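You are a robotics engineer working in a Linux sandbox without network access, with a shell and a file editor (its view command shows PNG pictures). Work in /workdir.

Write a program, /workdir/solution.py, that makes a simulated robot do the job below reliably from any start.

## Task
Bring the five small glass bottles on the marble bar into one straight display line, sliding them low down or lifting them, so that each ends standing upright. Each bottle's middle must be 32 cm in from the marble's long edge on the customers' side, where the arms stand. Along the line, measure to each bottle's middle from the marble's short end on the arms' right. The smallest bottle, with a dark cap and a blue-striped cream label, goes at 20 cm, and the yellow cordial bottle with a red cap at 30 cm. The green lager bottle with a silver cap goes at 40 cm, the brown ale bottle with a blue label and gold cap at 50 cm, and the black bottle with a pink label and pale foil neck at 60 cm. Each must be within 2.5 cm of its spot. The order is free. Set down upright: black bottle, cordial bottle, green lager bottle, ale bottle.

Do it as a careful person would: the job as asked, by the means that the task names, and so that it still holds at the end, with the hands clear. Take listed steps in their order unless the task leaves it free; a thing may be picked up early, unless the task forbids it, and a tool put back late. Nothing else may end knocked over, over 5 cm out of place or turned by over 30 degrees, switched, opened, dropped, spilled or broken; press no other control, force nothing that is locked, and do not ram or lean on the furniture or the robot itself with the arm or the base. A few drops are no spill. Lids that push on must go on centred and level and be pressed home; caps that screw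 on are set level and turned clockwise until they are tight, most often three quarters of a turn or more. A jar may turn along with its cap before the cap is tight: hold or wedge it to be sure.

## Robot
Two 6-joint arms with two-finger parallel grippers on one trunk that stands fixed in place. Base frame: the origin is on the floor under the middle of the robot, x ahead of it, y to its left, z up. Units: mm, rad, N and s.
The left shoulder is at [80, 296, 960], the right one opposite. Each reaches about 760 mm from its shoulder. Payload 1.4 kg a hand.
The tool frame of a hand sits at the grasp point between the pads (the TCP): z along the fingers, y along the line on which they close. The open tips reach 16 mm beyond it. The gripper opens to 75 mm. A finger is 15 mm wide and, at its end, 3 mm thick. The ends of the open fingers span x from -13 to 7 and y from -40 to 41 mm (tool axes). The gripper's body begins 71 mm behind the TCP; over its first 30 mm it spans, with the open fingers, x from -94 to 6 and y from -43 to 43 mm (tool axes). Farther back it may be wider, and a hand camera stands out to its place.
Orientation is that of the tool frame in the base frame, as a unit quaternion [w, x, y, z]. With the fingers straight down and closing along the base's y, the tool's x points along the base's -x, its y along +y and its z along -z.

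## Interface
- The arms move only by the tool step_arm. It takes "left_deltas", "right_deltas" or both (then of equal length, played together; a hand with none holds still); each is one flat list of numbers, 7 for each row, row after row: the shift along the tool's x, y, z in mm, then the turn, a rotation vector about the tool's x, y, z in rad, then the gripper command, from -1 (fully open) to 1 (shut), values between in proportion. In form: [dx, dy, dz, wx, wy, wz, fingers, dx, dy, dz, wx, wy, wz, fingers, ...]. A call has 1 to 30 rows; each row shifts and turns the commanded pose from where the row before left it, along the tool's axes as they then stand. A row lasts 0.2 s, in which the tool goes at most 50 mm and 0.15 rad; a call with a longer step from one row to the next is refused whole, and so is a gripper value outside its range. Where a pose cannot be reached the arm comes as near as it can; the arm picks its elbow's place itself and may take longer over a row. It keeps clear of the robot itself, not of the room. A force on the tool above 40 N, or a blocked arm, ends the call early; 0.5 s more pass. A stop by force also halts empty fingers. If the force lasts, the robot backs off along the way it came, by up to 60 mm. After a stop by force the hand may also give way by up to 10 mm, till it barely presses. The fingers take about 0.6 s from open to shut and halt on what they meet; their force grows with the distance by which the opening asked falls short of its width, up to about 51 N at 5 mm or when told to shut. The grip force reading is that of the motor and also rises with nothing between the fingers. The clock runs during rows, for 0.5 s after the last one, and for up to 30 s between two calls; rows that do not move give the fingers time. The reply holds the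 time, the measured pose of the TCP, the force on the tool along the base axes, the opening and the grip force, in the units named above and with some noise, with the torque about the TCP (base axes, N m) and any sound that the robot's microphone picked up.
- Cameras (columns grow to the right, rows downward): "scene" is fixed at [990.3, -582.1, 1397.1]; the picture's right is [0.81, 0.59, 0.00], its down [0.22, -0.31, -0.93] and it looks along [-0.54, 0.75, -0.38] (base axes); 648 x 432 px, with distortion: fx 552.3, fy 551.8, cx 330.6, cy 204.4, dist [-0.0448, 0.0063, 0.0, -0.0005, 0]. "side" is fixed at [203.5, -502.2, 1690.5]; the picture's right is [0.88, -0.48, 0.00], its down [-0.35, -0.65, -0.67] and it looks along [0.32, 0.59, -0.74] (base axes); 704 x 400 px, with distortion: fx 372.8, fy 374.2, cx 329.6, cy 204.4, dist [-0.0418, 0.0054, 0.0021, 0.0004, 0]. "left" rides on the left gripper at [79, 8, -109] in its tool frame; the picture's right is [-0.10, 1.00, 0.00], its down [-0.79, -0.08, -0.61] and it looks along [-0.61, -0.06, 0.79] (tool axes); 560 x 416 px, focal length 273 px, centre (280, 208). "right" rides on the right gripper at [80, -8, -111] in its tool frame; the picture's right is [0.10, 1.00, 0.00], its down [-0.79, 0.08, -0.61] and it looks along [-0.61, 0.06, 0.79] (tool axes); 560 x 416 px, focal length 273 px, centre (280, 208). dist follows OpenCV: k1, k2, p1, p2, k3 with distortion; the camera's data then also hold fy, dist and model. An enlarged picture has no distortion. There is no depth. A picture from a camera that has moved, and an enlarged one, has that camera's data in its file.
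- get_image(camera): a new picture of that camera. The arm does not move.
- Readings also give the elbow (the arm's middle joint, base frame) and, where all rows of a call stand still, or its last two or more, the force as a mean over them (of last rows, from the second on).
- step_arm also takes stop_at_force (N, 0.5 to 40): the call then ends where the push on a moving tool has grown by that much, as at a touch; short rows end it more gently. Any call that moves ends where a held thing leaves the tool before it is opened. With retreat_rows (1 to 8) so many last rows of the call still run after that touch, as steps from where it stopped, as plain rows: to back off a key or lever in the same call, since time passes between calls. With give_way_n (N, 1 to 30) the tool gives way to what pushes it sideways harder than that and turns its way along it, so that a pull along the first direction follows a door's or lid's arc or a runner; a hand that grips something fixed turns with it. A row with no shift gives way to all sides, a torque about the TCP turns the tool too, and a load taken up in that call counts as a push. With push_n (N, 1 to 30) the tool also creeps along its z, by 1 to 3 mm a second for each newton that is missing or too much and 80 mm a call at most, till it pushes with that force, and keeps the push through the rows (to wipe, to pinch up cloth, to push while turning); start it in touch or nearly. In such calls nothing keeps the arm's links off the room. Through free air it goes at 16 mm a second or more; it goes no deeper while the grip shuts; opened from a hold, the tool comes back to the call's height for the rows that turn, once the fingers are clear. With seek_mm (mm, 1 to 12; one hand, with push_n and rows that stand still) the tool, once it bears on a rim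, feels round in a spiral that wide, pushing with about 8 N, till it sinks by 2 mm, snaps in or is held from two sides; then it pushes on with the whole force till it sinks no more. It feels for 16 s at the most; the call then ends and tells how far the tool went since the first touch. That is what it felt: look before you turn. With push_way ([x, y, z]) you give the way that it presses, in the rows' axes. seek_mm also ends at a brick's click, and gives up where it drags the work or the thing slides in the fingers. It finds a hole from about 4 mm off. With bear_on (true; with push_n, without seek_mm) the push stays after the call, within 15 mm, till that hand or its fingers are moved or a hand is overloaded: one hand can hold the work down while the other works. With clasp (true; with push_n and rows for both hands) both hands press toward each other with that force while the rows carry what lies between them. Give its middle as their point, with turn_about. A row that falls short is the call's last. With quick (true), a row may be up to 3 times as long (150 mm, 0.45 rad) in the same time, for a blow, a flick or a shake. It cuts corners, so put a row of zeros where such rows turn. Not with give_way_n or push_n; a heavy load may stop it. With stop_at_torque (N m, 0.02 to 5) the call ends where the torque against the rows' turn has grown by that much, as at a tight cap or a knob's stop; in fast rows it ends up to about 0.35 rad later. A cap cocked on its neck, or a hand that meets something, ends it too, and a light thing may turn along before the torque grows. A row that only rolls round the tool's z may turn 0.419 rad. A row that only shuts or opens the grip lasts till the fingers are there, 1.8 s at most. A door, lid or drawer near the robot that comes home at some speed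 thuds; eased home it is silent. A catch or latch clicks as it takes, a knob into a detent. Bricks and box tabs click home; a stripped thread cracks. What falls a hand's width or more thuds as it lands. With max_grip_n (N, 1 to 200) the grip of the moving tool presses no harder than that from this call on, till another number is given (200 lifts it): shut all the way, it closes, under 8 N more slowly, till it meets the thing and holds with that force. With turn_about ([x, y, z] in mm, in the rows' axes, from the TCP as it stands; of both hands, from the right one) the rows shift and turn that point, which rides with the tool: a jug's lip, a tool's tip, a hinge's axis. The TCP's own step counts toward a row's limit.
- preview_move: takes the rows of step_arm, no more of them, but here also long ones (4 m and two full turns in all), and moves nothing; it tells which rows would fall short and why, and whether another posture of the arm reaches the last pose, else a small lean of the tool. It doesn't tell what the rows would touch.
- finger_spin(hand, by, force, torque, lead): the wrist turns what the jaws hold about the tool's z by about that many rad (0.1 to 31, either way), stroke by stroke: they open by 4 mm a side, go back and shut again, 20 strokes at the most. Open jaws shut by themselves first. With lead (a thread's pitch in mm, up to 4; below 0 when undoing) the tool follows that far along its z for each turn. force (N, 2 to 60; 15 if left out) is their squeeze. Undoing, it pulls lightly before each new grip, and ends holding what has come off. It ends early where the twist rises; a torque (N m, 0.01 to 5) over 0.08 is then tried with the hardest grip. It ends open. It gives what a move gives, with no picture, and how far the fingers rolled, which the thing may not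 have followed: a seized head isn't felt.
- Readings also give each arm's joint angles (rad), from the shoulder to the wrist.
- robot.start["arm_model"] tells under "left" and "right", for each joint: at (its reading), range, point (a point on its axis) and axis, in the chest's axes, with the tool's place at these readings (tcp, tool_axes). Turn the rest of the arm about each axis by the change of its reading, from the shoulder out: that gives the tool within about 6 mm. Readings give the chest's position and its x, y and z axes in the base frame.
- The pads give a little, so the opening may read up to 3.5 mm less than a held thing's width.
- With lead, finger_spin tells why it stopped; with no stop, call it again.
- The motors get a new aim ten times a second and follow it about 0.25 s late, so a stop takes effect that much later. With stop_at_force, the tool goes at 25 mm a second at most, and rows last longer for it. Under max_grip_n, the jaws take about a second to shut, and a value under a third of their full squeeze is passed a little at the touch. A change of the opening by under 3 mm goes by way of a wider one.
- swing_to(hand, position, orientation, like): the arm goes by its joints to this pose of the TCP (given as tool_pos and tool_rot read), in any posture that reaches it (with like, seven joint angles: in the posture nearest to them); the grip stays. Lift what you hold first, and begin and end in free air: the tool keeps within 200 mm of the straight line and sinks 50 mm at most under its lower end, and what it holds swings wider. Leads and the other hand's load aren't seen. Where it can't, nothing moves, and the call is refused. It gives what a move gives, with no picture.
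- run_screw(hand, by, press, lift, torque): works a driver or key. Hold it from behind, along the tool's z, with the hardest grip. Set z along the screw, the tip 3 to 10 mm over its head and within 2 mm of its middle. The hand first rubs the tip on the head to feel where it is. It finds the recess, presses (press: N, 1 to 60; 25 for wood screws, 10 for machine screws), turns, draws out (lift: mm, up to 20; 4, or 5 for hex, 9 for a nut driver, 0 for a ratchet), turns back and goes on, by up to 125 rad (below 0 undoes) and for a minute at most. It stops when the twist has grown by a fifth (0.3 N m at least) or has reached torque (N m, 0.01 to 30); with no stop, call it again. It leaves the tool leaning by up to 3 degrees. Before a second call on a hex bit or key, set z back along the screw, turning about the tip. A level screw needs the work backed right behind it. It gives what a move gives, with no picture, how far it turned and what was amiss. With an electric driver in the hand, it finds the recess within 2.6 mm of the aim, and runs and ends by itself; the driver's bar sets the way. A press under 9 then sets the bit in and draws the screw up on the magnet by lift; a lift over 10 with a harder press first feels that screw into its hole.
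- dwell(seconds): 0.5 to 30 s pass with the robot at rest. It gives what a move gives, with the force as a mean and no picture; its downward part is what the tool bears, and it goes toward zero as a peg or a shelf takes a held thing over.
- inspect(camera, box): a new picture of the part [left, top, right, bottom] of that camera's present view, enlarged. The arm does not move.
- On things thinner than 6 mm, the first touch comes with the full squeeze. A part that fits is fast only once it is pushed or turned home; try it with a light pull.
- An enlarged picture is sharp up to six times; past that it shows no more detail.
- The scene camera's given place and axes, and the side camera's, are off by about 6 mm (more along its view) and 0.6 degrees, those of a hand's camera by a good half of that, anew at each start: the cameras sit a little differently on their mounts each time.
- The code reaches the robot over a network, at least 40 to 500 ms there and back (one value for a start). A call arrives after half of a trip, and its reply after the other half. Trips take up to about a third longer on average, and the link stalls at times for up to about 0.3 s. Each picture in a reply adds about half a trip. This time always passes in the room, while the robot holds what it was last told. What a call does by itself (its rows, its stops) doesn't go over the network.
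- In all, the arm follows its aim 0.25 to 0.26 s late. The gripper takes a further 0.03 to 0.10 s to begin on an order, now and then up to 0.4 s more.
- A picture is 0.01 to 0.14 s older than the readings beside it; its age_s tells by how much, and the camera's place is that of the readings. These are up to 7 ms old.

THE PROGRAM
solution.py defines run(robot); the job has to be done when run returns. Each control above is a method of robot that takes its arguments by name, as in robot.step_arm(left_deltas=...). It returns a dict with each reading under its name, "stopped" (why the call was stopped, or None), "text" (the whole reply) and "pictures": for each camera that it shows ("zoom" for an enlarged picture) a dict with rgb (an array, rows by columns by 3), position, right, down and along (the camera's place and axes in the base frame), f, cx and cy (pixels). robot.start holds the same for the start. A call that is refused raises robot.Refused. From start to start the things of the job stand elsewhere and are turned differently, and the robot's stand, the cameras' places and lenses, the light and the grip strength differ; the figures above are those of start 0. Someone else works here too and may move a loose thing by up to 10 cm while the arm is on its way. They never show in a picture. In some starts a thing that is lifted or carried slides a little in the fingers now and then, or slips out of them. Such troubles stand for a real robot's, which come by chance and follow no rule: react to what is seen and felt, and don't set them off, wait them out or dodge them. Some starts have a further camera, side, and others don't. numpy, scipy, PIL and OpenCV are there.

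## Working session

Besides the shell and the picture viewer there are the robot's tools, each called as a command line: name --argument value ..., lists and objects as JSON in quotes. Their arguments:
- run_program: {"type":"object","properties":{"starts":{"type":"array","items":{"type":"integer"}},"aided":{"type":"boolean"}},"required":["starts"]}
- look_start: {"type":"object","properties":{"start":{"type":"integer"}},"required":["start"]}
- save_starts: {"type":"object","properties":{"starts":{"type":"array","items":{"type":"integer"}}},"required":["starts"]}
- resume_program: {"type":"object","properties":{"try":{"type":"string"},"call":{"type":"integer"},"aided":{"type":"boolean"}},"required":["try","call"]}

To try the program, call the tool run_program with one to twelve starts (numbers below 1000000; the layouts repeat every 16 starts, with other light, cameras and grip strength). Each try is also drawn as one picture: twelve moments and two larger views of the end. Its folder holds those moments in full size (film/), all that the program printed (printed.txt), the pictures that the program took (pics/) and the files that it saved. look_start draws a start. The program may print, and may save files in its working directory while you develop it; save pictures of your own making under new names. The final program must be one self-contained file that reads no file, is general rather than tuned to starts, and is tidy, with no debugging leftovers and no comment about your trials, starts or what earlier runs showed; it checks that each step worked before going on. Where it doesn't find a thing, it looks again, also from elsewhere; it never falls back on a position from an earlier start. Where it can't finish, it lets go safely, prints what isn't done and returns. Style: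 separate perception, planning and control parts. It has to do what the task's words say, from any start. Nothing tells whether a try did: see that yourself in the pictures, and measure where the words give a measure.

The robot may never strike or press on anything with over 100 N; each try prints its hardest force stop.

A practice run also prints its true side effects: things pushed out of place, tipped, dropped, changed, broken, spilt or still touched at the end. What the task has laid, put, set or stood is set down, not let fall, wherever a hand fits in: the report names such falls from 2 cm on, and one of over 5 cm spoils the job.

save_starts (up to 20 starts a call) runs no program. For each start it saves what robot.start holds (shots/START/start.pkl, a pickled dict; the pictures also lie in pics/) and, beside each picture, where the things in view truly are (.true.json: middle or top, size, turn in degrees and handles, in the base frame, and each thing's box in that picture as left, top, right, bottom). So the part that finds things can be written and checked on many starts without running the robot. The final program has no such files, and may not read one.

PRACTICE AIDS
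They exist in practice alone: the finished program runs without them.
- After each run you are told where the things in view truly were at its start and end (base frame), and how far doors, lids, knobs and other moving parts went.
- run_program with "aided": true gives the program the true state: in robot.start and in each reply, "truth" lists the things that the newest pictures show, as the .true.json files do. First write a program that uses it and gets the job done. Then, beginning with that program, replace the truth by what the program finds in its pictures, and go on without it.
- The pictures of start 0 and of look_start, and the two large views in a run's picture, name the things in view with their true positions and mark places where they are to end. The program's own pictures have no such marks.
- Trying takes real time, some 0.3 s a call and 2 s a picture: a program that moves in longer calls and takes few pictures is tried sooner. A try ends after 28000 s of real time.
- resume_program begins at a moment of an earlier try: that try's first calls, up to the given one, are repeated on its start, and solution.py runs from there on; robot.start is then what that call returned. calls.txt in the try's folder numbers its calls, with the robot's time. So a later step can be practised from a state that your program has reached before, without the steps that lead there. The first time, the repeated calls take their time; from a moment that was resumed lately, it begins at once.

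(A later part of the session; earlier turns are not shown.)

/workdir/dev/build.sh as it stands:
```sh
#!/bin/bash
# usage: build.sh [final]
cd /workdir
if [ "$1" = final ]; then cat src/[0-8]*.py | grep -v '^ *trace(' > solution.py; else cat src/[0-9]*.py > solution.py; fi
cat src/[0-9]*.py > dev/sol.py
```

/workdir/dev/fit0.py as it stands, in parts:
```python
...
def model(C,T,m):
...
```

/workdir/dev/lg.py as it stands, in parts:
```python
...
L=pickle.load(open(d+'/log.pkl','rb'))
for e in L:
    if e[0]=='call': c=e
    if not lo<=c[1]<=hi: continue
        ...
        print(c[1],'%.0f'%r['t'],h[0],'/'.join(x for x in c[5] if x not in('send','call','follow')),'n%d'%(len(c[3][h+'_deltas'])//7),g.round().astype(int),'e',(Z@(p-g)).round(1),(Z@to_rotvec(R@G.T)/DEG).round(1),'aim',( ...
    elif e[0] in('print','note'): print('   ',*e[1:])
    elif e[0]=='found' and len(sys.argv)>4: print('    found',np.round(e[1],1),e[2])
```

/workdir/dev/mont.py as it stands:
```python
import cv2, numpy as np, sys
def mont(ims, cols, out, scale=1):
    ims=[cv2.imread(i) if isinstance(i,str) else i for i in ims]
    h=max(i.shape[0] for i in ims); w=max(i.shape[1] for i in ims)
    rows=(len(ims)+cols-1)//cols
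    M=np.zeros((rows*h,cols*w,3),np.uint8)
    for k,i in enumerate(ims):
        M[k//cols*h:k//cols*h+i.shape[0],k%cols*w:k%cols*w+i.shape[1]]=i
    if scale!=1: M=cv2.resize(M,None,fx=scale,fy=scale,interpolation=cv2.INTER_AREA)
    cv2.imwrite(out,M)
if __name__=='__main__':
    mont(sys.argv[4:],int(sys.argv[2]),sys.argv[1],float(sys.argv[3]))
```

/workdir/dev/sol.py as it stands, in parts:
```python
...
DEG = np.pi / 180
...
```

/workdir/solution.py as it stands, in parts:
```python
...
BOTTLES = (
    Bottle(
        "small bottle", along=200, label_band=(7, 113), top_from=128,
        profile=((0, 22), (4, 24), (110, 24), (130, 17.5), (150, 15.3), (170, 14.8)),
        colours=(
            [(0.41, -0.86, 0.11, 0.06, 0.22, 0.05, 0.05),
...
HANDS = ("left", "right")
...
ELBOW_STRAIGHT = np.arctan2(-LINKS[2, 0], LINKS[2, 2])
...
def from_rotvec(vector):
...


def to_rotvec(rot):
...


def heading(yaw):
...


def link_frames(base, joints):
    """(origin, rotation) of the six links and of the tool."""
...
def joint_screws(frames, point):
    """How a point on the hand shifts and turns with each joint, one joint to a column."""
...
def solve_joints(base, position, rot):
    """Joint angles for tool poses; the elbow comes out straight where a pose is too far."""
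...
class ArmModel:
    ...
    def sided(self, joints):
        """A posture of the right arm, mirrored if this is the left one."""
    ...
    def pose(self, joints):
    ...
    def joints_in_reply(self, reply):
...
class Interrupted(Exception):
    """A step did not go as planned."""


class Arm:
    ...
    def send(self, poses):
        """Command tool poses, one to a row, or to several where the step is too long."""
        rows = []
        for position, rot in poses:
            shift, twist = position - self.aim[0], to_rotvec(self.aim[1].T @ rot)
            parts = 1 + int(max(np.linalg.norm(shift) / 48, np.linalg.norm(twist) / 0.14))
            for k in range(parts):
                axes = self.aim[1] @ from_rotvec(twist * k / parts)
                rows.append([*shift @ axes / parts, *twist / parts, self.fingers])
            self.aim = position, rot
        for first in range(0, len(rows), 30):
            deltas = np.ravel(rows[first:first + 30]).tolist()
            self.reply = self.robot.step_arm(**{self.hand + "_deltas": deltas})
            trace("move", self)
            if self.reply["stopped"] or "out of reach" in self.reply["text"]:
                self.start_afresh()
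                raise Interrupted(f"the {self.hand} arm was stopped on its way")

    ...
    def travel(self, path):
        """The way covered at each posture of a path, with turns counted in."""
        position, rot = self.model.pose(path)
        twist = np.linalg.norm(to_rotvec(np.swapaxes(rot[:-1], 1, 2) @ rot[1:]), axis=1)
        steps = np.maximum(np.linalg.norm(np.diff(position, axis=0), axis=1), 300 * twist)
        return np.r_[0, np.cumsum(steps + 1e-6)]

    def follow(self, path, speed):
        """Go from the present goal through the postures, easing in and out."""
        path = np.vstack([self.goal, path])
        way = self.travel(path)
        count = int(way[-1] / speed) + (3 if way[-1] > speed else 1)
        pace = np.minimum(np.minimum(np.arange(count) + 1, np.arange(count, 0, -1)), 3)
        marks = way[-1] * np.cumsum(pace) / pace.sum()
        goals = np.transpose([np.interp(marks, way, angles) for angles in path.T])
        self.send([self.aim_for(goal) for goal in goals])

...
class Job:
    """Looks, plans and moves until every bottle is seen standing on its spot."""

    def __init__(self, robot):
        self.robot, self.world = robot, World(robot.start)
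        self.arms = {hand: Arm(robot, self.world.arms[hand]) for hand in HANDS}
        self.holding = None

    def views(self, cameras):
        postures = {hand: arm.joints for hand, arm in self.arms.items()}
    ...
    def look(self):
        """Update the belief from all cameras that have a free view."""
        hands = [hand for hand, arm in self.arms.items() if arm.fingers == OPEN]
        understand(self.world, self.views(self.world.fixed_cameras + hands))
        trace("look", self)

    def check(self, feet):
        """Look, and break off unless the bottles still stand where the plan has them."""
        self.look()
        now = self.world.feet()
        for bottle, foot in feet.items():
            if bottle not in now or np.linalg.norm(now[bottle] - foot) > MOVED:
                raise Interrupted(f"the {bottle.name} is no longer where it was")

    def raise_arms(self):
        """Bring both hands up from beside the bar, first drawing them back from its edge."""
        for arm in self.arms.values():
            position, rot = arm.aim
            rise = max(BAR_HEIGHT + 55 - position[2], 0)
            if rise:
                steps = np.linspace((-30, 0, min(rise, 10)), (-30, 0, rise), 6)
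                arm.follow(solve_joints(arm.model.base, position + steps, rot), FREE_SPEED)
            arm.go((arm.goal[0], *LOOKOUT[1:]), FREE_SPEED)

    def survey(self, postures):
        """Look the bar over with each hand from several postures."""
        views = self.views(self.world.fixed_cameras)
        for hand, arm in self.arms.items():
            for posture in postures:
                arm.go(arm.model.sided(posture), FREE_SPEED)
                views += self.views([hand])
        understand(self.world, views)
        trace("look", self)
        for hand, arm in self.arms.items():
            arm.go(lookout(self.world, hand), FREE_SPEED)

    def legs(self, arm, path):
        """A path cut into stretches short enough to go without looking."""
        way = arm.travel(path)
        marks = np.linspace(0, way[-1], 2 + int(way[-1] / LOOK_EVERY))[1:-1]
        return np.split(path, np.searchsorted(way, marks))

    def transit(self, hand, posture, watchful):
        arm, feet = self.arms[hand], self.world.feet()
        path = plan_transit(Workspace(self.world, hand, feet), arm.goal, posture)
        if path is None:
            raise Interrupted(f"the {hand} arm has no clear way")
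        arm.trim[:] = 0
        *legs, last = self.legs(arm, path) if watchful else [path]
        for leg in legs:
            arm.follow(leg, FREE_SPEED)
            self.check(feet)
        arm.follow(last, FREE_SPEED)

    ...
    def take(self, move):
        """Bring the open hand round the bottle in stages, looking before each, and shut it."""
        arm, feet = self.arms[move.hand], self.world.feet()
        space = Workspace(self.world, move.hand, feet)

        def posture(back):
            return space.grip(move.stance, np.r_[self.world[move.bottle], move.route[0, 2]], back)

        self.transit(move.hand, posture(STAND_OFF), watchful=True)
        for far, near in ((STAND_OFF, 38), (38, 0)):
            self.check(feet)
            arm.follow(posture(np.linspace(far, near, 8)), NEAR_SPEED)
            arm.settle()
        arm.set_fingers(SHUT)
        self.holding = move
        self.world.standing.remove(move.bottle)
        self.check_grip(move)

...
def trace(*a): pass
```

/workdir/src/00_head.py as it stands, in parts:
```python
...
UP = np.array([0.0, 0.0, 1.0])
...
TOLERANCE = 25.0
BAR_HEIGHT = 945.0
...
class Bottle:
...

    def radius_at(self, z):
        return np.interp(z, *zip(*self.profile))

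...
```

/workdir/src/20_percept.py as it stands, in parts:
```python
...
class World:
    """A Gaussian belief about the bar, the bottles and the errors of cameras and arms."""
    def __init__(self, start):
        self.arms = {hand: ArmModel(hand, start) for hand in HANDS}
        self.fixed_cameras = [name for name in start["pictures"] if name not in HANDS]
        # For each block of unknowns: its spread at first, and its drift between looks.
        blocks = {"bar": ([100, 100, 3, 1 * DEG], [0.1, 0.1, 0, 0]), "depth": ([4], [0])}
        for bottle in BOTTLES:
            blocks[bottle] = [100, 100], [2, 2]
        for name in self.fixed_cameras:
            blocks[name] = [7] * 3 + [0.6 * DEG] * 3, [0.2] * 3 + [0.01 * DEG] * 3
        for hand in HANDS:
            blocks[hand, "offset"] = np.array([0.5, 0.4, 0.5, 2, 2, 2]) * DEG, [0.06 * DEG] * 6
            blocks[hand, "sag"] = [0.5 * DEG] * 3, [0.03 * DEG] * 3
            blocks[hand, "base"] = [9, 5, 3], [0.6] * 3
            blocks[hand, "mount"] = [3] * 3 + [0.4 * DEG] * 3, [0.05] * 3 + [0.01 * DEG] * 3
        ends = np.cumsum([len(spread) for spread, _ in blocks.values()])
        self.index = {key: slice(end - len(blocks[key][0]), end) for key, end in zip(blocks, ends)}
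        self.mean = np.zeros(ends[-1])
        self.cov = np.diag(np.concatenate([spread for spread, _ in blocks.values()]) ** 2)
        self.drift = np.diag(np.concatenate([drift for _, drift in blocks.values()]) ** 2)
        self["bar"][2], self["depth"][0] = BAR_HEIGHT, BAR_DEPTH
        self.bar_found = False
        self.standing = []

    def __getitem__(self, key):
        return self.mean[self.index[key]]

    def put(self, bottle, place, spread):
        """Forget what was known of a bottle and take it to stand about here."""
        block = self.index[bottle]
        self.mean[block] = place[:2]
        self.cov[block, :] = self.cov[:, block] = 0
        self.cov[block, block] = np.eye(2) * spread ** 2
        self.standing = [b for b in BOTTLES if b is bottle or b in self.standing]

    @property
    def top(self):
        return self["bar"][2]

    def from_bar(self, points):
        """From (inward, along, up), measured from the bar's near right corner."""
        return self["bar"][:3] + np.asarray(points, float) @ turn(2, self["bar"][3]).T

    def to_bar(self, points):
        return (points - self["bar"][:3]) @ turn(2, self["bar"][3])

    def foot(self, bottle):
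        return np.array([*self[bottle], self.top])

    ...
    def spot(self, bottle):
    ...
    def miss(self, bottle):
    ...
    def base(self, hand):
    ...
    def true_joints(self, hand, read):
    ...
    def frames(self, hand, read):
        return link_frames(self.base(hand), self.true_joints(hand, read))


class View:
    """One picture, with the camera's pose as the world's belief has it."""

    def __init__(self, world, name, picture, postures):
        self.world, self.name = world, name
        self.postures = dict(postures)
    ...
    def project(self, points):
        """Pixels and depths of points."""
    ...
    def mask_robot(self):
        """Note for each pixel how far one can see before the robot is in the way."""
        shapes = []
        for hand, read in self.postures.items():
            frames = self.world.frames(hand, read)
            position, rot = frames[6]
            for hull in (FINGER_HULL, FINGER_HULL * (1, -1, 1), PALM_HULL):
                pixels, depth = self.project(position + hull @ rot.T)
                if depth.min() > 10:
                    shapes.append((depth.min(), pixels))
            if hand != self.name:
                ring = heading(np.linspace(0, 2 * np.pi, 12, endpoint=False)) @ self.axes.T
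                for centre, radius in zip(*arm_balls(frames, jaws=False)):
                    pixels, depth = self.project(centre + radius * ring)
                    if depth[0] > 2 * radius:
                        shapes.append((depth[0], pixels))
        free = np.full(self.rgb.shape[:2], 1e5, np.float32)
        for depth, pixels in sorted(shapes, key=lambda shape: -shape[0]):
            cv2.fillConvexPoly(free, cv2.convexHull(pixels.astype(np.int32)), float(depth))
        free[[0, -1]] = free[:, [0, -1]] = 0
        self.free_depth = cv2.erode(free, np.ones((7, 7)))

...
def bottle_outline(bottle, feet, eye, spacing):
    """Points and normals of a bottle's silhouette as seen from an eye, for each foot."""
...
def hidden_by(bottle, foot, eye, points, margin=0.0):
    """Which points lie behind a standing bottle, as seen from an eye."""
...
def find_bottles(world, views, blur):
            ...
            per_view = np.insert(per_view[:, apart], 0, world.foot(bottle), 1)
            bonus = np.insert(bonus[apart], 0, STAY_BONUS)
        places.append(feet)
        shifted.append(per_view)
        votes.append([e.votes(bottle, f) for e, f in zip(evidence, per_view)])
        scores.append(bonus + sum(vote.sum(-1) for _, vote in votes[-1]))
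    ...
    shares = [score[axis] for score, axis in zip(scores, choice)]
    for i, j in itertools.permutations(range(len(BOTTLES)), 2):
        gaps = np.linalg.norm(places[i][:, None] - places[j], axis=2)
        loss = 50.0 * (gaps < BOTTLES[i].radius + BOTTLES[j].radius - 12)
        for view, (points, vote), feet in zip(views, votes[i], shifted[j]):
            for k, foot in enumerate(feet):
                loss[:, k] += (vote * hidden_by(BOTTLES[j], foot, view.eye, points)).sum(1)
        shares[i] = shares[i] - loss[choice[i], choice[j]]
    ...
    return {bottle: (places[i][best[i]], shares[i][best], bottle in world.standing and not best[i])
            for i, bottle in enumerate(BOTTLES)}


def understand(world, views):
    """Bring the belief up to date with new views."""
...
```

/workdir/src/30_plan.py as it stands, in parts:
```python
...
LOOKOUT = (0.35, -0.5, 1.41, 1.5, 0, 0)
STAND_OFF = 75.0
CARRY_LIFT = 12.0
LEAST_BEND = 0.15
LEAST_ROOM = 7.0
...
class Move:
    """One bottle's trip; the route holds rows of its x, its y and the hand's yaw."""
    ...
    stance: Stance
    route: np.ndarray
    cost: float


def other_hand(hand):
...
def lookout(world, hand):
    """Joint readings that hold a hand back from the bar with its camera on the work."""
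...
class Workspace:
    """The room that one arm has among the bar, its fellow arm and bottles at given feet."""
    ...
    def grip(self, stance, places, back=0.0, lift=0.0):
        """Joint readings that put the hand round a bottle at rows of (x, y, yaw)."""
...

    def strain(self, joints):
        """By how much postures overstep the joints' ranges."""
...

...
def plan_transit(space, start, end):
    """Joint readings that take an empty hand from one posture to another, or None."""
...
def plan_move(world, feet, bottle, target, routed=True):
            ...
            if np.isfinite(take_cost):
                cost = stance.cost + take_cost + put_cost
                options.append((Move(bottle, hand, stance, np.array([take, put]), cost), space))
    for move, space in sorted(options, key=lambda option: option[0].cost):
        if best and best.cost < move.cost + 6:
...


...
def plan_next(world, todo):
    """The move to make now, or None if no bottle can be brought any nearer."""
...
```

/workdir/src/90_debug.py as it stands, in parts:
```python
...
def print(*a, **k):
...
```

```bash
cd /workdir && ls -l --time-style=full-iso runs/010_start13/pics | awk '{print $7,$9}' | sed -n '2p;$p'; ls -ld --time-style=full-iso runs/010_start13/* src/40_control.py | awk '{print $7,$9}'; ls runs/010_start13/pics/*.png | wc -l
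cat > src/40_control.py <<'E'
# ======================================================================================
# Control
# ======================================================================================

OPEN, SHUT = -1.0, 1.0
# How far each joint stays behind its aim through friction, and how stiff it is (N mm a rad).
FRICTION_LAG = np.array([0.003, 0.005, 0.005, 0.004, 0.0035, 0.005])
SHOULDER_LAG = 0.007
STIFFNESS = np.array([80e3, 80e3, 80e3, 12e3, 12e3, 12e3])
# The robot takes an arm for blocked when it ends much farther than this from its aim.
LONGEST_LEAD = 70.0
# Speeds in mm a row.
FREE_SPEED, CARRY_SPEED, NEAR_SPEED, TOUCH_SPEED = 32.0, 14.0, 10.0, 3.0
LOOK_EVERY = 170.0
MOVED = 9.0
CLOSE_ENOUGH = 13.0
MOST_ROUNDS = 25
FIRST_SURVEY = ((-0.3, -0.35, 1.25, 1.45, -0.6, -0.5), LOOKOUT)
WIDE_SURVEY = ((-0.6, -0.3, 1.2, 1.45, -0.8, -0.7), (-0.3, -0.5, 1.41, 1.5, 0, 0),
               (0.7, -0.3, 1.2, 1.45, 0.5, 0.45), LOOKOUT)


class Interrupted(Exception):
    """A step did not go as planned."""


class Arm:
    """Drives one soft arm so that its readings, not just its aims, follow a path of postures."""

    def __init__(self, robot, model):
        self.robot, self.model, self.hand = robot, model, model.hand
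        self.reply = robot.start
        self.fingers = OPEN
        self.start_afresh()

    def start_afresh(self):
        """Take the measured pose as the commanded one, as the robot does after a stop."""
        self.goal = self.joints
        self.aim = self.model.pose(self.goal)
        self.drag, self.trim, self.load = np.zeros(6), np.zeros(6), 0.0

    @property
    def joints(self):
        return self.model.joints_in_reply(self.reply)

    @property
    def width(self):
        return self.reply[self.hand + "_width"]

    def send(self, poses):
        """Command tool poses, one to a row, or to several where the step is too long."""
        rows = []
        for position, rot in poses:
            shift, twist = position - self.aim[0], to_rotvec(self.aim[1].T @ rot)
            parts = 1 + int(max(np.linalg.norm(shift) / 48, np.linalg.norm(twist) / 0.14))
            for k in range(parts):
                axes = self.aim[1] @ from_rotvec(twist * k / parts)
                rows.append([*shift @ axes / parts, *twist / parts, self.fingers])
            self.aim = position, rot
        for first in range(0, len(rows), 30):
            deltas = np.ravel(rows[first:first + 30]).tolist()
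            self.reply = self.robot.step_arm(**{self.hand + "_deltas": deltas})
            trace("move", self)
            if self.reply["stopped"] or "out of reach" in self.reply["text"]:
                self.start_afresh()
                raise Interrupted(self.reply["stopped"] or f"the {self.hand} arm fell short")

    def screws(self, joints):
        frames = link_frames(self.model.base, joints)
        return joint_screws(frames, frames[6][0])

    def aim_for(self, goal):
        """The pose to command so that, friction and load allowed for, the arm reads a posture.

        Where bearing the whole load would take too long a lead, the bar is left the rest.
        """
        self.drag = np.clip(self.drag + (goal - self.goal) / 0.0015, -1, 1)
        self.goal = goal
        joints = goal + self.trim + self.drag * FRICTION_LAG
        joints[1] += self.drag[1] * SHOULDER_LAG * abs(World.levers(goal)[0])
        if self.load:
            levers = self.screws(goal)[2]
            lead = self.model.pose(joints)[0][2] - self.model.pose(goal)[0][2] + CARRY_LIFT
            bearable = (LONGEST_LEAD - lead) / (levers @ (levers / STIFFNESS))
            joints += min(self.load, bearable) * levers / STIFFNESS
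        joints[2] = max(joints[2], ELBOW_STRAIGHT)
        return self.model.pose(np.clip(joints, self.model.low, self.model.high))

    def travel(self, path):
        """The way covered at each posture of a path, with turns counted in."""
        position, rot = self.model.pose(path)
        twist = np.linalg.norm(to_rotvec(np.swapaxes(rot[:-1], 1, 2) @ rot[1:]), axis=1)
        steps = np.maximum(np.linalg.norm(np.diff(position, axis=0), axis=1), 300 * twist)
        return np.r_[0, np.cumsum(steps + 1e-6)]

    def legs(self, path):
        """A path cut into stretches short enough to go without looking."""
        way = self.travel(path)
        marks = np.linspace(0, way[-1], 2 + int(way[-1] / LOOK_EVERY))[1:-1]
        return np.split(path, np.searchsorted(way, marks))

    def follow(self, path, speed):
        """Go from the present goal through the postures, easing in and out."""
        path = np.vstack([self.goal, path])
        way = self.travel(path)
        count = int(way[-1] / speed) + (3 if way[-1] > speed else 1)
        pace = np.minimum(np.minimum(np.arange(count) + 1, np.arange(count, 0, -1)), 3)
        marks = way[-1] * np.cumsum(pace) / pace.sum()
        goals = np.transpose([np.interp(marks, way, angles) for angles in path.T])
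        self.send([self.aim_for(goal) for goal in goals])

    def go(self, posture, speed):
        self.follow(np.linspace(self.goal, posture, 20)[1:], speed)

    def settle(self, within):
        """Shift the aim until the readings are at the goal; returns how far off they stay."""
        scale = np.array([1, 1, 0.5, 100, 100, 100])
        for tries_left in range(5, -1, -1):
            (position, rot), wanted = self.model.pose(self.joints), self.model.pose(self.goal)
            error = np.r_[wanted[0] - position, to_rotvec(wanted[1] @ rot.T)]
            slope = self.screws(self.joints)
            if self.load:
                sag = slope @ (slope[2] / STIFFNESS)
                error -= sag * error[2] / sag[2]
            slope *= scale[:, None]
            step = np.linalg.solve(slope.T @ slope + 25 ** 2 * np.eye(6), slope.T @ (error * scale))
            off = np.abs(slope @ step).max()
            if off < within or not tries_left:
                return off
            self.trim = np.clip(self.trim + 0.7 * step, -0.025, 0.025)
            self.drag = np.clip(self.drag + step / 0.004, -1, 1)
            self.send([self.aim_for(self.goal)] * 2)

    def bear(self, load, trim):
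        """Ease over to another load and another extra aim."""
        poses = []
        for values in np.linspace([self.load, *self.trim], [load, *trim],
                                  3 + int(1.5 * abs(load - self.load)))[1:]:
            self.load, self.trim = values[0], values[1:]
            poses.append(self.aim_for(self.goal))
        self.send(poses)

    def level(self, heaviest):
        """Bear more or less of the load, so as to hold it at the goal's height."""
        for _ in range(4):
            height = self.model.pose(self.joints)[0][2]
            low = self.model.pose(self.goal)[0][2] - height
            spent = self.load >= heaviest or self.aim[0][2] - height > LONGEST_LEAD - 6
            if abs(low) < 4 or (low > 0 and spent):
                return
            levers = self.screws(self.goal)[2]
            change = 1.3 * low / (levers @ (levers / STIFFNESS))
            self.bear(np.clip(self.load + change, 0.1, heaviest), self.trim)

    def set_fingers(self, command):
        self.fingers = command
        self.send([self.aim] * 4)


class Job:
    """Looks, plans and moves until every bottle is seen standing on its spot."""

    def __init__(self, robot):
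        self.robot, self.world = robot, World(robot.start)
        self.arms = {hand: Arm(robot, self.world.arms[hand]) for hand in HANDS}
        self.allowed_miss = dict.fromkeys(BOTTLES, CLOSE_ENOUGH)
        self.at_bottle = False

    def views(self, cameras):
        postures = {hand: arm.joints for hand, arm in self.arms.items()}
        pictures = {name: self.robot.get_image(camera=name)["pictures"][name] for name in cameras}
        return [View(self.world, name, picture, postures) for name, picture in pictures.items()]

    def look(self):
        """Update the belief from all cameras that have a free view."""
        hands = [hand for hand, arm in self.arms.items() if arm.fingers == OPEN]
        understand(self.world, self.views(self.world.fixed_cameras + hands))
        trace("look", self)

    def check(self, feet):
        """Look, and break off unless the bottles still stand where the plan has them."""
        self.look()
        now = self.world.feet()
        for bottle in feet | now:
            if np.linalg.norm(now.get(bottle, np.inf) - feet.get(bottle, np.inf)) > MOVED:
                raise Interrupted(f"the {bottle.name} is no longer where it was")

    def raise_arms(self):
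        """Bring both hands up from beside the bar, first drawing them back from its edge."""
        for arm in self.arms.values():
            position, rot = arm.aim
            rise = max(BAR_HEIGHT + 55 - position[2], 0)
            if rise:
                steps = np.linspace((-30, 0, min(rise, 10)), (-30, 0, rise), 6)
                arm.follow(solve_joints(arm.model.base, position + steps, rot), FREE_SPEED)
            arm.go((arm.goal[0], *LOOKOUT[1:]), FREE_SPEED)

    def survey(self, postures):
        """Look the bar over with each hand from several postures."""
        for hand in HANDS:
            self.withdraw(hand)
        views = self.views(self.world.fixed_cameras)
        for hand, arm in self.arms.items():
            for posture in postures:
                arm.go(arm.model.sided(posture), FREE_SPEED)
                views += self.views([hand])
        understand(self.world, views)
        trace("look", self)

    def transit(self, hand, posture):
        """Take an empty hand to a posture, with a look on the way now and then."""
        arm, feet = self.arms[hand], self.world.feet()
        path = plan_transit(Workspace(self.world, hand, feet), arm.goal, posture)
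        if path is None:
            raise Interrupted(f"the {hand} arm has no clear way")
        arm.trim[:] = 0
        for k, leg in enumerate(arm.legs(path)):
            if k:
                self.check(feet)
            arm.follow(leg, FREE_SPEED)

    def withdraw(self, hand):
        posture = lookout(self.world, hand)
        if np.abs(self.arms[hand].goal - posture)[1:].max() < 0.1:
            self.arms[hand].go(posture, FREE_SPEED)
        else:
            self.transit(hand, posture)

    def take(self, move):
        """Bring the open hand round the bottle in stages, looking before each, and shut it."""
        arm, feet = self.arms[move.hand], self.world.feet()
        space = Workspace(self.world, move.hand, feet)

        def posture(back):
            return space.grip(move.stance, np.r_[self.world[move.bottle], move.route[0, 2]], back)

        self.transit(move.hand, posture(STAND_OFF))
        for far, near in ((STAND_OFF, STAND_OFF / 2), (STAND_OFF / 2, 0)):
            self.check(feet)
            self.at_bottle = True
            arm.follow(posture(np.linspace(far, near, 8)), NEAR_SPEED)
            if arm.settle(1.7) > 5:
                raise Interrupted(f"the {move.hand} hand does not get to the {move.bottle.name}")
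        arm.set_fingers(SHUT)
        self.check_grip(move)
        self.world.hold(move)

    def check_grip(self, move):
        if not -9 < self.arms[move.hand].width - 2 * move.bottle.radius < 5:
            raise Interrupted(f"the {move.bottle.name} is not firmly in the {move.hand} hand")

    def carry(self, move):
        """Take the bottle's weight and bring it along its route, just clear of the bar."""
        arm, feet = self.arms[move.hand], self.world.feet()
        space = Workspace(self.world, move.hand, feet)
        path = space.grip(move.stance, move.route, lift=CARRY_LIFT)
        shift = arm.goal - space.grip(move.stance, move.route[0])
        path += np.linspace(shift, 0, len(path))
        arm.bear(0.9 * move.bottle.weight, arm.trim)
        arm.go(path[0], TOUCH_SPEED)
        for leg in arm.legs(path):
            arm.level(1.25 * move.bottle.weight)
            self.check(feet)
            self.check_grip(move)
            arm.follow(leg, CARRY_SPEED)
        self.check_grip(move)
        arm.go(space.grip(move.stance, move.route[-1]), TOUCH_SPEED)
        arm.settle(3)

    def let_go(self, move):
        """Give what the hand holds over to the bar, open the hand and draw it straight back."""
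        arm, space = self.arms[move.hand], Workspace(self.world, move.hand, {})
        place, lift = space.place_in_hand(move.stance, arm.joints)
        if arm.fingers == SHUT:
            arm.bear(0, np.zeros(6))
            place, lift = space.place_in_hand(move.stance, arm.joints)
            self.world.put(move.bottle, place, 6)
            arm.set_fingers(OPEN)
        path = space.grip(move.stance, place, np.linspace(0, STAND_OFF, 12), max(lift, 0))
        self.at_bottle = False
        arm.follow(path, NEAR_SPEED)
        self.look()

    def todo(self):
        return [b for b in self.world.standing if self.world.miss(b) > self.allowed_miss[b]]

    def run(self):
        self.raise_arms()
        self.survey(FIRST_SURVEY)
        move = None
        for _ in range(MOST_ROUNDS):
            try:
                if self.at_bottle:
                    self.let_go(move)
                if len(self.world.standing) < len(BOTTLES):
                    self.survey(WIDE_SURVEY)
                move = self.todo() and plan_next(self.world, self.todo())
                if not move:
                    break
                self.withdraw(other_hand(move.hand))
                self.take(move)
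                self.carry(move)
                self.let_go(move)
                self.allowed_miss[move.bottle] = np.clip(move.shortfall + 5, CLOSE_ENOUGH, TOLERANCE)
                self.withdraw(move.hand)
                self.look()
            except Interrupted as why:
                print(f"Starting over: {why}.")
        for hand in HANDS:
            self.withdraw(hand)
        print([round(self.world.miss(b)) for b in self.world.standing])


def run(robot):
    Job(robot).run()
E
python3 - <<'E'
def sub(p,*pairs):
    s=open(p).read()
    for a,b in pairs:
        assert a in s,(p,a); s=s.replace(a,b)
    open(p,'w').write(s)
sub('src/00_head.py',('''    def radius_at(''','''    @property
    def weight(self):
        """Roughly, in N, from its size."""
        return 12.8e-6 * np.pi * np.sum(self.radius_at(np.arange(self.height)) ** 2)

    def radius_at('''))
sub('src/30_plan.py',('CARRY_LIFT = 12.0','CARRY_LIFT = 8.0'),('LEAST_BEND = 0.15','LEAST_BEND = 0.12'),
('''    route: np.ndarray
    cost: float
''','''    route: np.ndarray
    shortfall: float
    cost: float
'''),
('''                cost = stance.cost + take_cost + put_cost
                options.append((Move(bottle, hand, stance, np.array([take, put]), cost), space))
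''','''                shortfall = np.linalg.norm((put - target)[:2])
                options.append((Move(bottle, hand, stance, np.array([take, put]), shortfall,
                                     stance.cost + take_cost + put_cost), space))
'''),
('''    def strain(self''','''    def place_in_hand(self, stance, joints):
        """The reverse of `grip`: (x, y, yaw) and lift."""
        foot, yaw = self.world.foot_in_hand(self.hand, stance, joints)
        return np.r_[foot[:2], yaw], foot[2] - self.world.top

    def strain(self'''))
sub('src/20_percept.py',('''        self.standing = []

''','''        self.standing = []
        self.held = None

'''),
('''        self.standing = [b for b in BOTTLES if b is bottle or b in self.standing]
''','''        self.standing = [b for b in BOTTLES if b is bottle or b in self.standing]
        if self.held and self.held.bottle is bottle:
            self.held = None

    def hold(self, move):
        """Take a move's bottle to be in its hand."""
        self.standing.remove(move.bottle)
        self.held = move
'''),
('''        return link_frames(self.base(hand), self.true_joints(hand, read))
''','''        return link_frames(self.base(hand), self.true_joints(hand, read))

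    def foot_in_hand(self, hand, stance, read):
        """The foot of a bottle that is held in a stance, and the hand's yaw."""
        position, rot = self.frames(hand, read)[6]
        yaw = np.arctan2(rot[1, 2], rot[0, 2])
        return position - stance.depth * heading(yaw) - stance.height * UP, yaw
'''),
('''        free = np.full(self.rgb''','''        if held := self.world.held:
            foot = self.world.foot_in_hand(held.hand, held.stance, self.postures[held.hand])[0]
            pixels, depth = self.project(bottle_outline(held.bottle, foot, self.eye, 12)[0])
            if depth.min() > 10:
                shapes.append((depth.min(), pixels))
        free = np.full(self.rgb'''),
('''    for bottle in BOTTLES:
        feet, per_view = candidates''','''    bottles = [b for b in BOTTLES if not (world.held and world.held.bottle is b)]
    for bottle in bottles:
        feet, per_view = candidates'''),
('range(len(BOTTLES)), 2)','range(len(bottles)), 2)'),('BOTTLES[i].radius + BOTTLES[j].radius','bottles[i].radius + bottles[j].radius'),('hidden_by(BOTTLES[j]','hidden_by(bottles[j]'),('for i, bottle in enumerate(BOTTLES)}','for i, bottle in enumerate(bottles)}'))
E
cat > dev/sub.py <<'E'
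def sub(p,*pairs):
    s=open(p).read()
    for a,b in pairs:
        assert a in s,(p,a); s=s.replace(a,b)
    open(p,'w').write(s)
E
dev/build.sh; python3 -c "
import sys; sys.path.insert(0,'dev')
from common import *
print([b.weight for b in BOTTLES])"; python3 -m pyflakes solution.py 2>&1 | head -3
```

```text
00:00:00.000000000 000_left.json
00:00:00.000000000 213_scene.png
00:00:00.000000000 runs/010_start13/calls.txt
14:49:31.945793417 runs/010_start13/film
00:00:00.000000000 runs/010_start13/film.png
14:48:53.759215898 runs/010_start13/log.pkl
14:48:53.726369910 runs/010_start13/pics
14:48:50.305063293 runs/010_start13/printed.txt
14:42:36.102668198 runs/010_start13/solution.py
14:41:36.875783368 src/40_control.py
99
[np.float64(3.2936266170340125), np.float64(5.409974238540243), np.float64(5.849062481308826), np.float64(5.849062481308826), np.float64(6.91751870637451)]
python3.13: No module named pyflakes
```

run_program --starts '[1,4,7,9]' --aided true

```text
start 1: the program ran to its end; ended at 289 s after 313 calls; force stops 0; side effects: none; picture: runs/017_start1/film.png
truly, at the start (base frame, mm): sealed dash bottle middle [597.0, -168.0, 1030.0], turned 132.0 degrees; sealed cordial bottle middle [449.0, -55.0, 1053.0], turned 96.0 degrees; sealed beer bottle middle [571.0, 106.0, 1059.0], turned 85.0 degrees; sealed ale bottle middle [487.0, 133.0, 1059.0], turned 2.0 degrees; sealed sparkling wine bottle middle [547.0, 228.0, 1070.0], turned 145.0 degrees
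truly, at the end (base frame, mm): sealed dash bottle middle [718.0, -149.0, 1030.0], turned 128.0 degrees; marble bar serving end top [750.0, 550.0, 945.0], turned -90.0 degrees; sealed cordial bottle middle [717.0, -49.0, 1053.0], turned 60.0 degrees; sealed beer bottle middle [717.0, 48.0, 1059.0], turned 13.0 degrees; sealed ale bottle middle [715.0, 148.0, 1059.0], turned 21.0 degrees; sealed sparkling wine bottle middle [720.0, 248.0, 1070.0], turned 173.0 degrees
[2, 2, 2, 4, 1]

start 4: the program ran to its end; ended at 303 s after 327 calls; force stops 0; side effects: none; picture: runs/017_start4/film.png
truly, at the start (base frame, mm): sealed dash bottle middle [640.0, -181.0, 1030.0], turned -90.0 degrees; marble bar serving end top [800.0, 700.0, 945.0], turned -90.0 degrees; sealed cordial bottle middle [597.0, -58.0, 1053.0], turned -167.0 degrees; sealed beer bottle middle [683.0, -4.0, 1059.0], turned -168.0 degrees; sealed ale bottle middle [540.0, 59.0, 1059.0], turned 9.0 degrees; sealed sparkling wine bottle middle [531.0, 226.0, 1070.0], turned -114.0 degrees
truly, at the end (base frame, mm): sealed dash bottle middle [758.0, -9.0, 1030.0], turned -82.0 degrees; marble bar serving end top [800.0, 700.0, 945.0], turned -90.0 degrees; sealed cordial bottle middle [769.0, 99.0, 1053.0], turned -179.0 degrees; sealed beer bottle middle [768.0, 198.0, 1059.0], turned -137.0 degrees; sealed ale bottle middle [767.0, 295.0, 1059.0], turned 41.0 degrees; sealed sparkling wine bottle middle [768.0, 391.0, 1070.0], turned -95.0 degrees
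[13, 1, 2, 5, 8]

start 7: the program ran to its end; ended at 329 s after 336 calls; force stops 0; side effects: bottle fizz tipped; picture: runs/017_start7/film.png
truly, at the start (base frame, mm): sealed dash bottle middle [577.0, -156.0, 1030.0], turned -26.0 degrees; marble bar serving end top [800.0, 500.0, 945.0], turned -90.0 degrees; sealed cordial bottle middle [663.0, 25.0, 1053.0], turned 39.0 degrees; sealed beer bottle middle [505.0, 124.0, 1059.0], turned -13.0 degrees; sealed ale bottle middle [693.0, 231.0, 1059.0], turned -177.0 degrees; sealed sparkling wine bottle middle [544.0, 295.0, 1070.0], turned 130.0 degrees
truly, at the end (base frame, mm): sealed dash bottle middle [768.0, -201.0, 1030.0], turned -36.0 degrees; marble bar serving end top [800.0, 500.0, 945.0], turned -90.0 degrees; sealed cordial bottle middle [770.0, -100.0, 1053.0], turned 20.0 degrees; sealed beer bottle middle [752.0, 7.0, 1059.0], turned -12.0 degrees; sealed ale bottle middle [766.0, 100.0, 1059.0], turned 132.0 degrees; sealed sparkling wine bottle middle [720.0, 250.0, 976.0], turned 82.0 degrees
Starting over: the black bottle is not firmly in the left hand.
[0, 3, 18, 3]

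start 9: the program ran to its end; ended at 336 s after 303 calls; force stops 0; side effects: none; picture: runs/017_start9/film.png
truly, at the start (base frame, mm): sealed dash bottle middle [490.0, -221.0, 1030.0], turned -90.0 degrees; marble bar serving end top [650.0, 650.0, 945.0], turned -90.0 degrees; sealed cordial bottle middle [545.0, -95.0, 1053.0], turned -70.0 degrees; sealed beer bottle middle [491.0, 18.0, 1059.0], turned 31.0 degrees; sealed ale bottle middle [381.0, 175.0, 1059.0], turned 72.0 degrees; sealed sparkling wine bottle middle [473.0, 208.0, 1070.0], turned -91.0 degrees
truly, at the end (base frame, mm): sealed dash bottle middle [620.0, -52.0, 1030.0], turned -54.0 degrees; marble bar serving end top [650.0, 650.0, 945.0], turned -90.0 degrees; sealed cordial bottle middle [616.0, 53.0, 1053.0], turned -18.0 degrees; sealed beer bottle middle [617.0, 154.0, 1059.0], turned 43.0 degrees; sealed ale bottle middle [619.0, 254.0, 1059.0], turned 21.0 degrees; sealed sparkling wine bottle middle [616.0, 354.0, 1070.0], turned -85.0 degrees
Starting over: stopped in row 5 (left hand): the arm was blocked; the commanded pose is now the measured one.
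[2, 4, 4, 5, 5]
```

```bash
cd /workdir; python3 - <<'E'
import sys; sys.path.insert(0,'dev')
from sub import sub
sub('dev/lg.py',("    elif e[0] in('print'","""    elif e[0]=='call' and 'truth' in r:
        for t in r['truth']:
            if 'sealed' in t['name']:
                v=(*t['centre'],t['tilt'])
                if last.setdefault(t['name'],v)!=v: print('      T',e[1],t['name'].split()[1],v); last[t['name']]=v
    elif e[0] in('print'"""),("for e in L:","last={}\nfor e in L:"))
E
python3 dev/lg.py 017_start7 262 312; python3 dev/lg.py 017_start9 0 400 | grep -B6 -A8 blocked | head -30
```

```text
262 253 l take/transit n6 [ 343  228 1200] e [-1.1 -0.6 -0.6] [-0.2  0.3 -0.1] aim [0 2 2] -0.7 F [ 0 -1  2] w 75.0 0  
267 256 l take/transit n6 [ 384  276 1105] e [-0.8  0.7  0.7] [-0.1 -0.4  0.1] aim [0 1 0] -0.0 F [ 1 -1  4] w 75.0 0  
272 259 l take/transit n6 [ 475  297 1042] e [-1.   0.9 -1.5] [-0.   0.3  0.3] aim [ 1  0 -3] 0.3 F [-3 -1  1] w 75.0 0  
277 263 l take n6 [ 512  297 1041] e [-2.  -0.  -5.7] [ 0.2  0.8 -0.1] aim [ 4 -1  5] -0.7 F [-3  0 -1] w 75.0 0  
278 264 l take/settle n2 [ 512  297 1041] e [-0.   0.4 -0.9] [-0.2 -0.  -0. ] aim [ 3 -1  5] -0.6 F [-2 -1  0] w 75.0 0  
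283 267 l take n6 [ 550  295 1041] e [-0.1  1.5 -1.2] [-0.2 -0.3 -0. ] aim [ 3 -2  3] -0.2 F [-6  0  0] w 75.0 0  
      T 284 sparkling (544.0, 296.0, 1070.0, 1)
284 269 l take/set_fingers n4 [ 550  295 1041] e [ 0.4 -0.8 -0.4] [-0.3 -0.  -0.2] aim [3 0 3] -0.4 F [-3  0  0] w 59.4 55  
      T 285 sparkling (545.0, 296.0, 1070.0, 1)
285 272 l carry/bear n11 [ 550  295 1041] e [ 0.9 -0.6  1.9] [-0.1 -0.3 -0.1] aim [11  0 62] -10.9 F [-3  0 -5] w 59.4 55  
      T 286 sparkling (543.0, 296.0, 1071.0, 2)
286 273 l carry/go n5 [ 550  295 1049] e [-1.7  0.8 -5.5] [-0.1  0.9  0.1] aim [ 9 -2 69] -11.4 F [-5 -1 -8] w 59.4 55  
      T 290 sparkling (607.0, 265.0, 1071.0, 20)
290 277 l carry n11 [ 662  244 1050] e [ 4.4  9.8 68.4] [  1.  -10.4   1.4] aim [  4 -11  -5] 0.2 F [-7  2  0] w 32.8 55  
      T 291 sparkling (607.0, 264.0, 1071.0, 20)
291 280 l carry/level/bear n11 [ 662  244 1050] e [ 5.1  9.1 65.6] [ 1.2 -9.8  1.2] aim [ -2 -11 -66] 9.7 F [-1  1  9] w 32.8 55  
292 281 l carry/level/bear n2 [ 662  244 1050] e [ 5.1  9.  65.6] [ 1.2 -9.9  1.3] aim [ -2 -11 -66] 9.8 F [-1  0  8] w 32.8 55  
293 282 l carry/level/bear n2 [ 662  244 1050] e [ 5.1  9.  65.6] [ 1.2 -9.8  1.2] aim [ -2 -11 -66] 9.7 F [-2  1  8] w 32.8 55  
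294 283 l carry/level/bear n2 [ 662  244 1050] e [ 5.1  9.  65.6] [ 1.1 -9.9  1.2] aim [ -2 -11 -66] 9.7 F [-1  1  8] w 32.8 55  
    Starting over: the black bottle is not firmly in the left hand.
298 285 l let_go/bear n2 [ 662  244 1050] e [ 5.1  8.9 65.5] [ 1.1 -9.9  1.2] aim [ -4 -11 -71] 10.5 F [-1  1 10] w 32.8 55  
      T 299 sparkling (720.0, 250.0, 976.0, 90)
299 287 l let_go/set_fingers n4 [ 662  244 1050] e [0.4 2.5 7. ] [ 0.1 -1.   0.6] aim [  1  -4 -12] 1.6 F [-3  0  0] w 75.0 0  
300 291 l let_go n17 [ 593  259 1115] e [-1.   0.6 -0.7] [-0.2  0.  -0. ] aim [-1  1  5] -0.6 F [4 1 2] w 75.0 0  
305 294 l survey/withdraw/transit n6 [ 481  217 1156] e [-0.3  0.1 -1.8] [-0.  -0.1 -0. ] aim [-2 -2  7] -0.5 F [-3 -1 -6] w 75.0 0  
310 299 l survey/withdraw/transit n7 [ 353  212 1177] e [-1.6 -0.5  0.6] [-0.  -0.3 -0.2] aim [-1 -1  3] -0.2 F [-2  2 -6] w 75.0 0  
270 301 l carry/go n5 [ 474  209 1060] e [-1.  -0.8 -5.4] [-0.2  0.8  0. ] aim [ 7  0 69] -11.9 F [ 1 -2 -9] w 59.2 51  
      T 274 sparkling (530.0, 308.0, 1075.0, 1)
274 305 l carry n11 [ 533  305 1060] e [-1.4  2.1 -1.8] [0.1 0.3 0. ] aim [11 -2 64] -11.6 F [-4 -1 -6] w 59.2 50  
      T 278 sparkling (617.0, 355.0, 1074.0, 1)
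278 310 l carry n11 [ 620  351 1061] e [-1.3  1.2 -2.6] [0.2 0.7 0.4] aim [ 9 -3 66] -11.5 F [-6  1 -7] w 59.2 50  
      T 279 sparkling (618.0, 355.0, 1070.0, 1)
279 312 l carry/go n5 [ 620  351 1053] e [-0.5  1.8 -1. ] [0.4 0.8 0.6] aim [ 8 -4 63] -11.8 F [ 0 -1  0] w 59.2 50 stopped in row 5 (left hand): the arm was blocked; the commanded pose is now the measured one 
    Starting over: stopped in row 5 (left hand): the arm was blocked; the commanded pose is now the measured one.
280 313 l let_go/bear n2 [ 619  353 1052] e [0. 0. 0.] [0. 0. 0.] aim [0 0 0] 0.0 F [0 1 0] w 59.2 50  
      T 281 sparkling (616.0, 354.0, 1070.0, 0)
281 314 l let_go/set_fingers n4 [ 619  353 1052] e [ 0.1 -0.2  0.1] [ 0. -0.  0.] aim [0 0 0] 0.0 F [0 0 0] w 75.0 0  
282 317 l let_go n10 [ 545  366 1052] e [ 0.7 -0.6  0.9] [-0.  -0.2 -0.3] aim [-2  2  2] -0.5 F [7 0 0] w 75.0 0  
287 322 l withdraw/transit n7 [ 479  363 1018] e [-0.2 -0.6  0.1] [-0.  -0.6 -0.1] aim [0 0 5] -0.1 F [ 0  1 -3] w 75.0 0  
292 326 l withdraw/transit n7 [ 444  306 1129] e [-1.2 -0.4  0.5] [-0.2 -0.4  0. ] aim [-1 -2  4] -0.1 F [-3  0 -5] w 75.0 0  
297 330 l withdraw/transit n7 [ 368  245 1207] e [-0.6 -0.7  0.7] [-0.1 -0.7 -0.3] aim [-2  0  3] 0.3 F [-1  0 -2] w 75.0 0  
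302 335 l withdraw/transit n7 [ 233  259 1181] e [-1.  -0.1  1.5] [ 0.1 -1.2 -0.1] aim [-1  0  0] 0.8 F [1 0 2] w 75.0 0  
```

```bash
cd /workdir && ls runs/017_start7/pics/*.png | tail -32 | head -14 | xargs -n1 basename | tr '\n' ' '; ls runs/010_start0/pics/*.png | tail -9 | xargs -n1 basename| tr '\n' ' '; cat >> dev/common.py <<'E'
def load_run(d):
    """log with the pictures put back"""
    L=pickle.load(open(d+'/log.pkl','rb')); F={}
    for f in sorted(glob.glob(d+'/pics/*.png'),key=lambda f:int(os.path.basename(f).split('_')[0])): F.setdefault(f.split('_')[-1][:-4],[]).append(f)
    class Pic(dict):
        def __missing__(s,k):
            if k=='rgb': return cv2.imread(s['file'])[...,::-1]
            raise KeyError(k)
    for e in L:
        if e[0]=='call':
            for k,p in e[4]['pictures'].items(): e[4]['pictures'][k]=Pic(p,file=F[k].pop(0))
    return L
E
cat > dev/pv.py <<'E'
from common import *
L=load_run(glob.glob('runs/'+sys.argv[1])[0]); ns=[int(x) for x in sys.argv[3:]]; ims=[]
for e in L:
    if e[0]=='call' and e[1] in ns:
        for k,p in e[4]['pictures'].items(): im=(255*(p['rgb'][...,::-1]/255)**.75).astype(np.uint8); ims.append(im[::-1,::-1] if k in HANDS else im)
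mont(ims,min(3,len(ims)) if len(ims)!=4 else 2,sys.argv[2])
E
python3 dev/pv.py 017_start7 /tmp/a.png 295 296 297; python3 dev/pv.py 010_start0 /tmp/b.png 45 98 104; python3 dev/mont.py dev/m1.png 1 .9 /tmp/a.png /tmp/b.png
cat > /tmp/b.py <<'E'
import sys; sys.path.insert(0,'dev')
from common import *
R=[]
for d in glob.glob('runs/01[07]_*'):
    prev=None
    for e in pickle.load(open(d+'/log.pkl','rb')):
        if e[0]=='call': c=e
        if e[0]=='arm':
            base=np.array([60,300. if e[1]=='left' else -300,960]); p,Rm=link_frames(base,e[7])[6]
            if prev is not None: R.append((np.linalg.norm(e[3][0]-p),np.linalg.norm(to_rotvec(e[3][1]@Rm.T))/DEG,(solve_joints(base,*e[3])-e[7])[3]*1000,np.linalg.norm(e[3][0]-prev[0]),np.linalg.norm(p-prev[1]),np.linalg.norm(e[3][0]-prev[1]),bool(c[4]['stopped'])))
            prev=e[3][0],p
R=np.array(R); print(R[R[:,-1]>0].round(1)); X=R[(R[:,0]>60)&(R[:,-1]==0)&(R[:,3]<30)]; print(len(X)); print(X[np.argsort(X[:,4])][:14].round(1))
E
python3 /tmp/b.py
```

```text
292_scene.png 293_side.png 294_left.png 295_right.png 300_scene.png 301_side.png 302_right.png 308_scene.png 309_side.png 310_right.png 314_scene.png 315_side.png 316_left.png 317_right.png 089_left.png 090_right.png 103_left.png 104_scene.png 110_left.png 111_scene.png 116_left.png 117_right.png 118_scene.png [[  89.1   14.5 -153.9   12.     5.9   83.4    1. ]
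 [  88.6   14.  -143.5    6.4    3.4   85.3    1. ]
 [  63.8   11.8 -150.7    9.     6.5   57.5    1. ]
 [ 101.9   14.2 -122.3   27.4    5.7   97.4    1. ]
 [  99.3   14.6 -149.2   23.4    7.2   93.1    1. ]]
56
[[  66.6    9.9   90.1    0.     0.    66.6    0. ]
 [  66.6    9.9   90.1    0.     0.    66.6    0. ]
 [  66.6   10.    92.8    0.     0.1   66.6    0. ]
 [  71.8   10.7   96.9    5.5    0.1   71.9    0. ]
 [  62.8   11.6 -140.     6.8    0.3   63.1    0. ]
 [  67.4   10.9  -94.2    5.3    0.6   67.8    0. ]
 [  67.1   11.7 -129.5    7.8    0.6   67.5    0. ]
 [  61.1    9.5  -93.4    6.6    0.6   61.4    0. ]
 [  67.2   11.5 -118.     5.4    0.6   67.5    0. ]
 [  66.7   10.8 -103.1    7.4    0.6   67.3    0. ]
 [  66.7    9.1  -76.3   13.6    0.7   67.1    0. ]
 [  68.    11.5 -123.2    4.5    0.9   68.8    0. ]
 [  62.2    8.6  -78.2    8.4    0.9   61.5    0. ]
 [  62.6   11.3 -122.1    8.1    0.9   63.1    0. ]]
```

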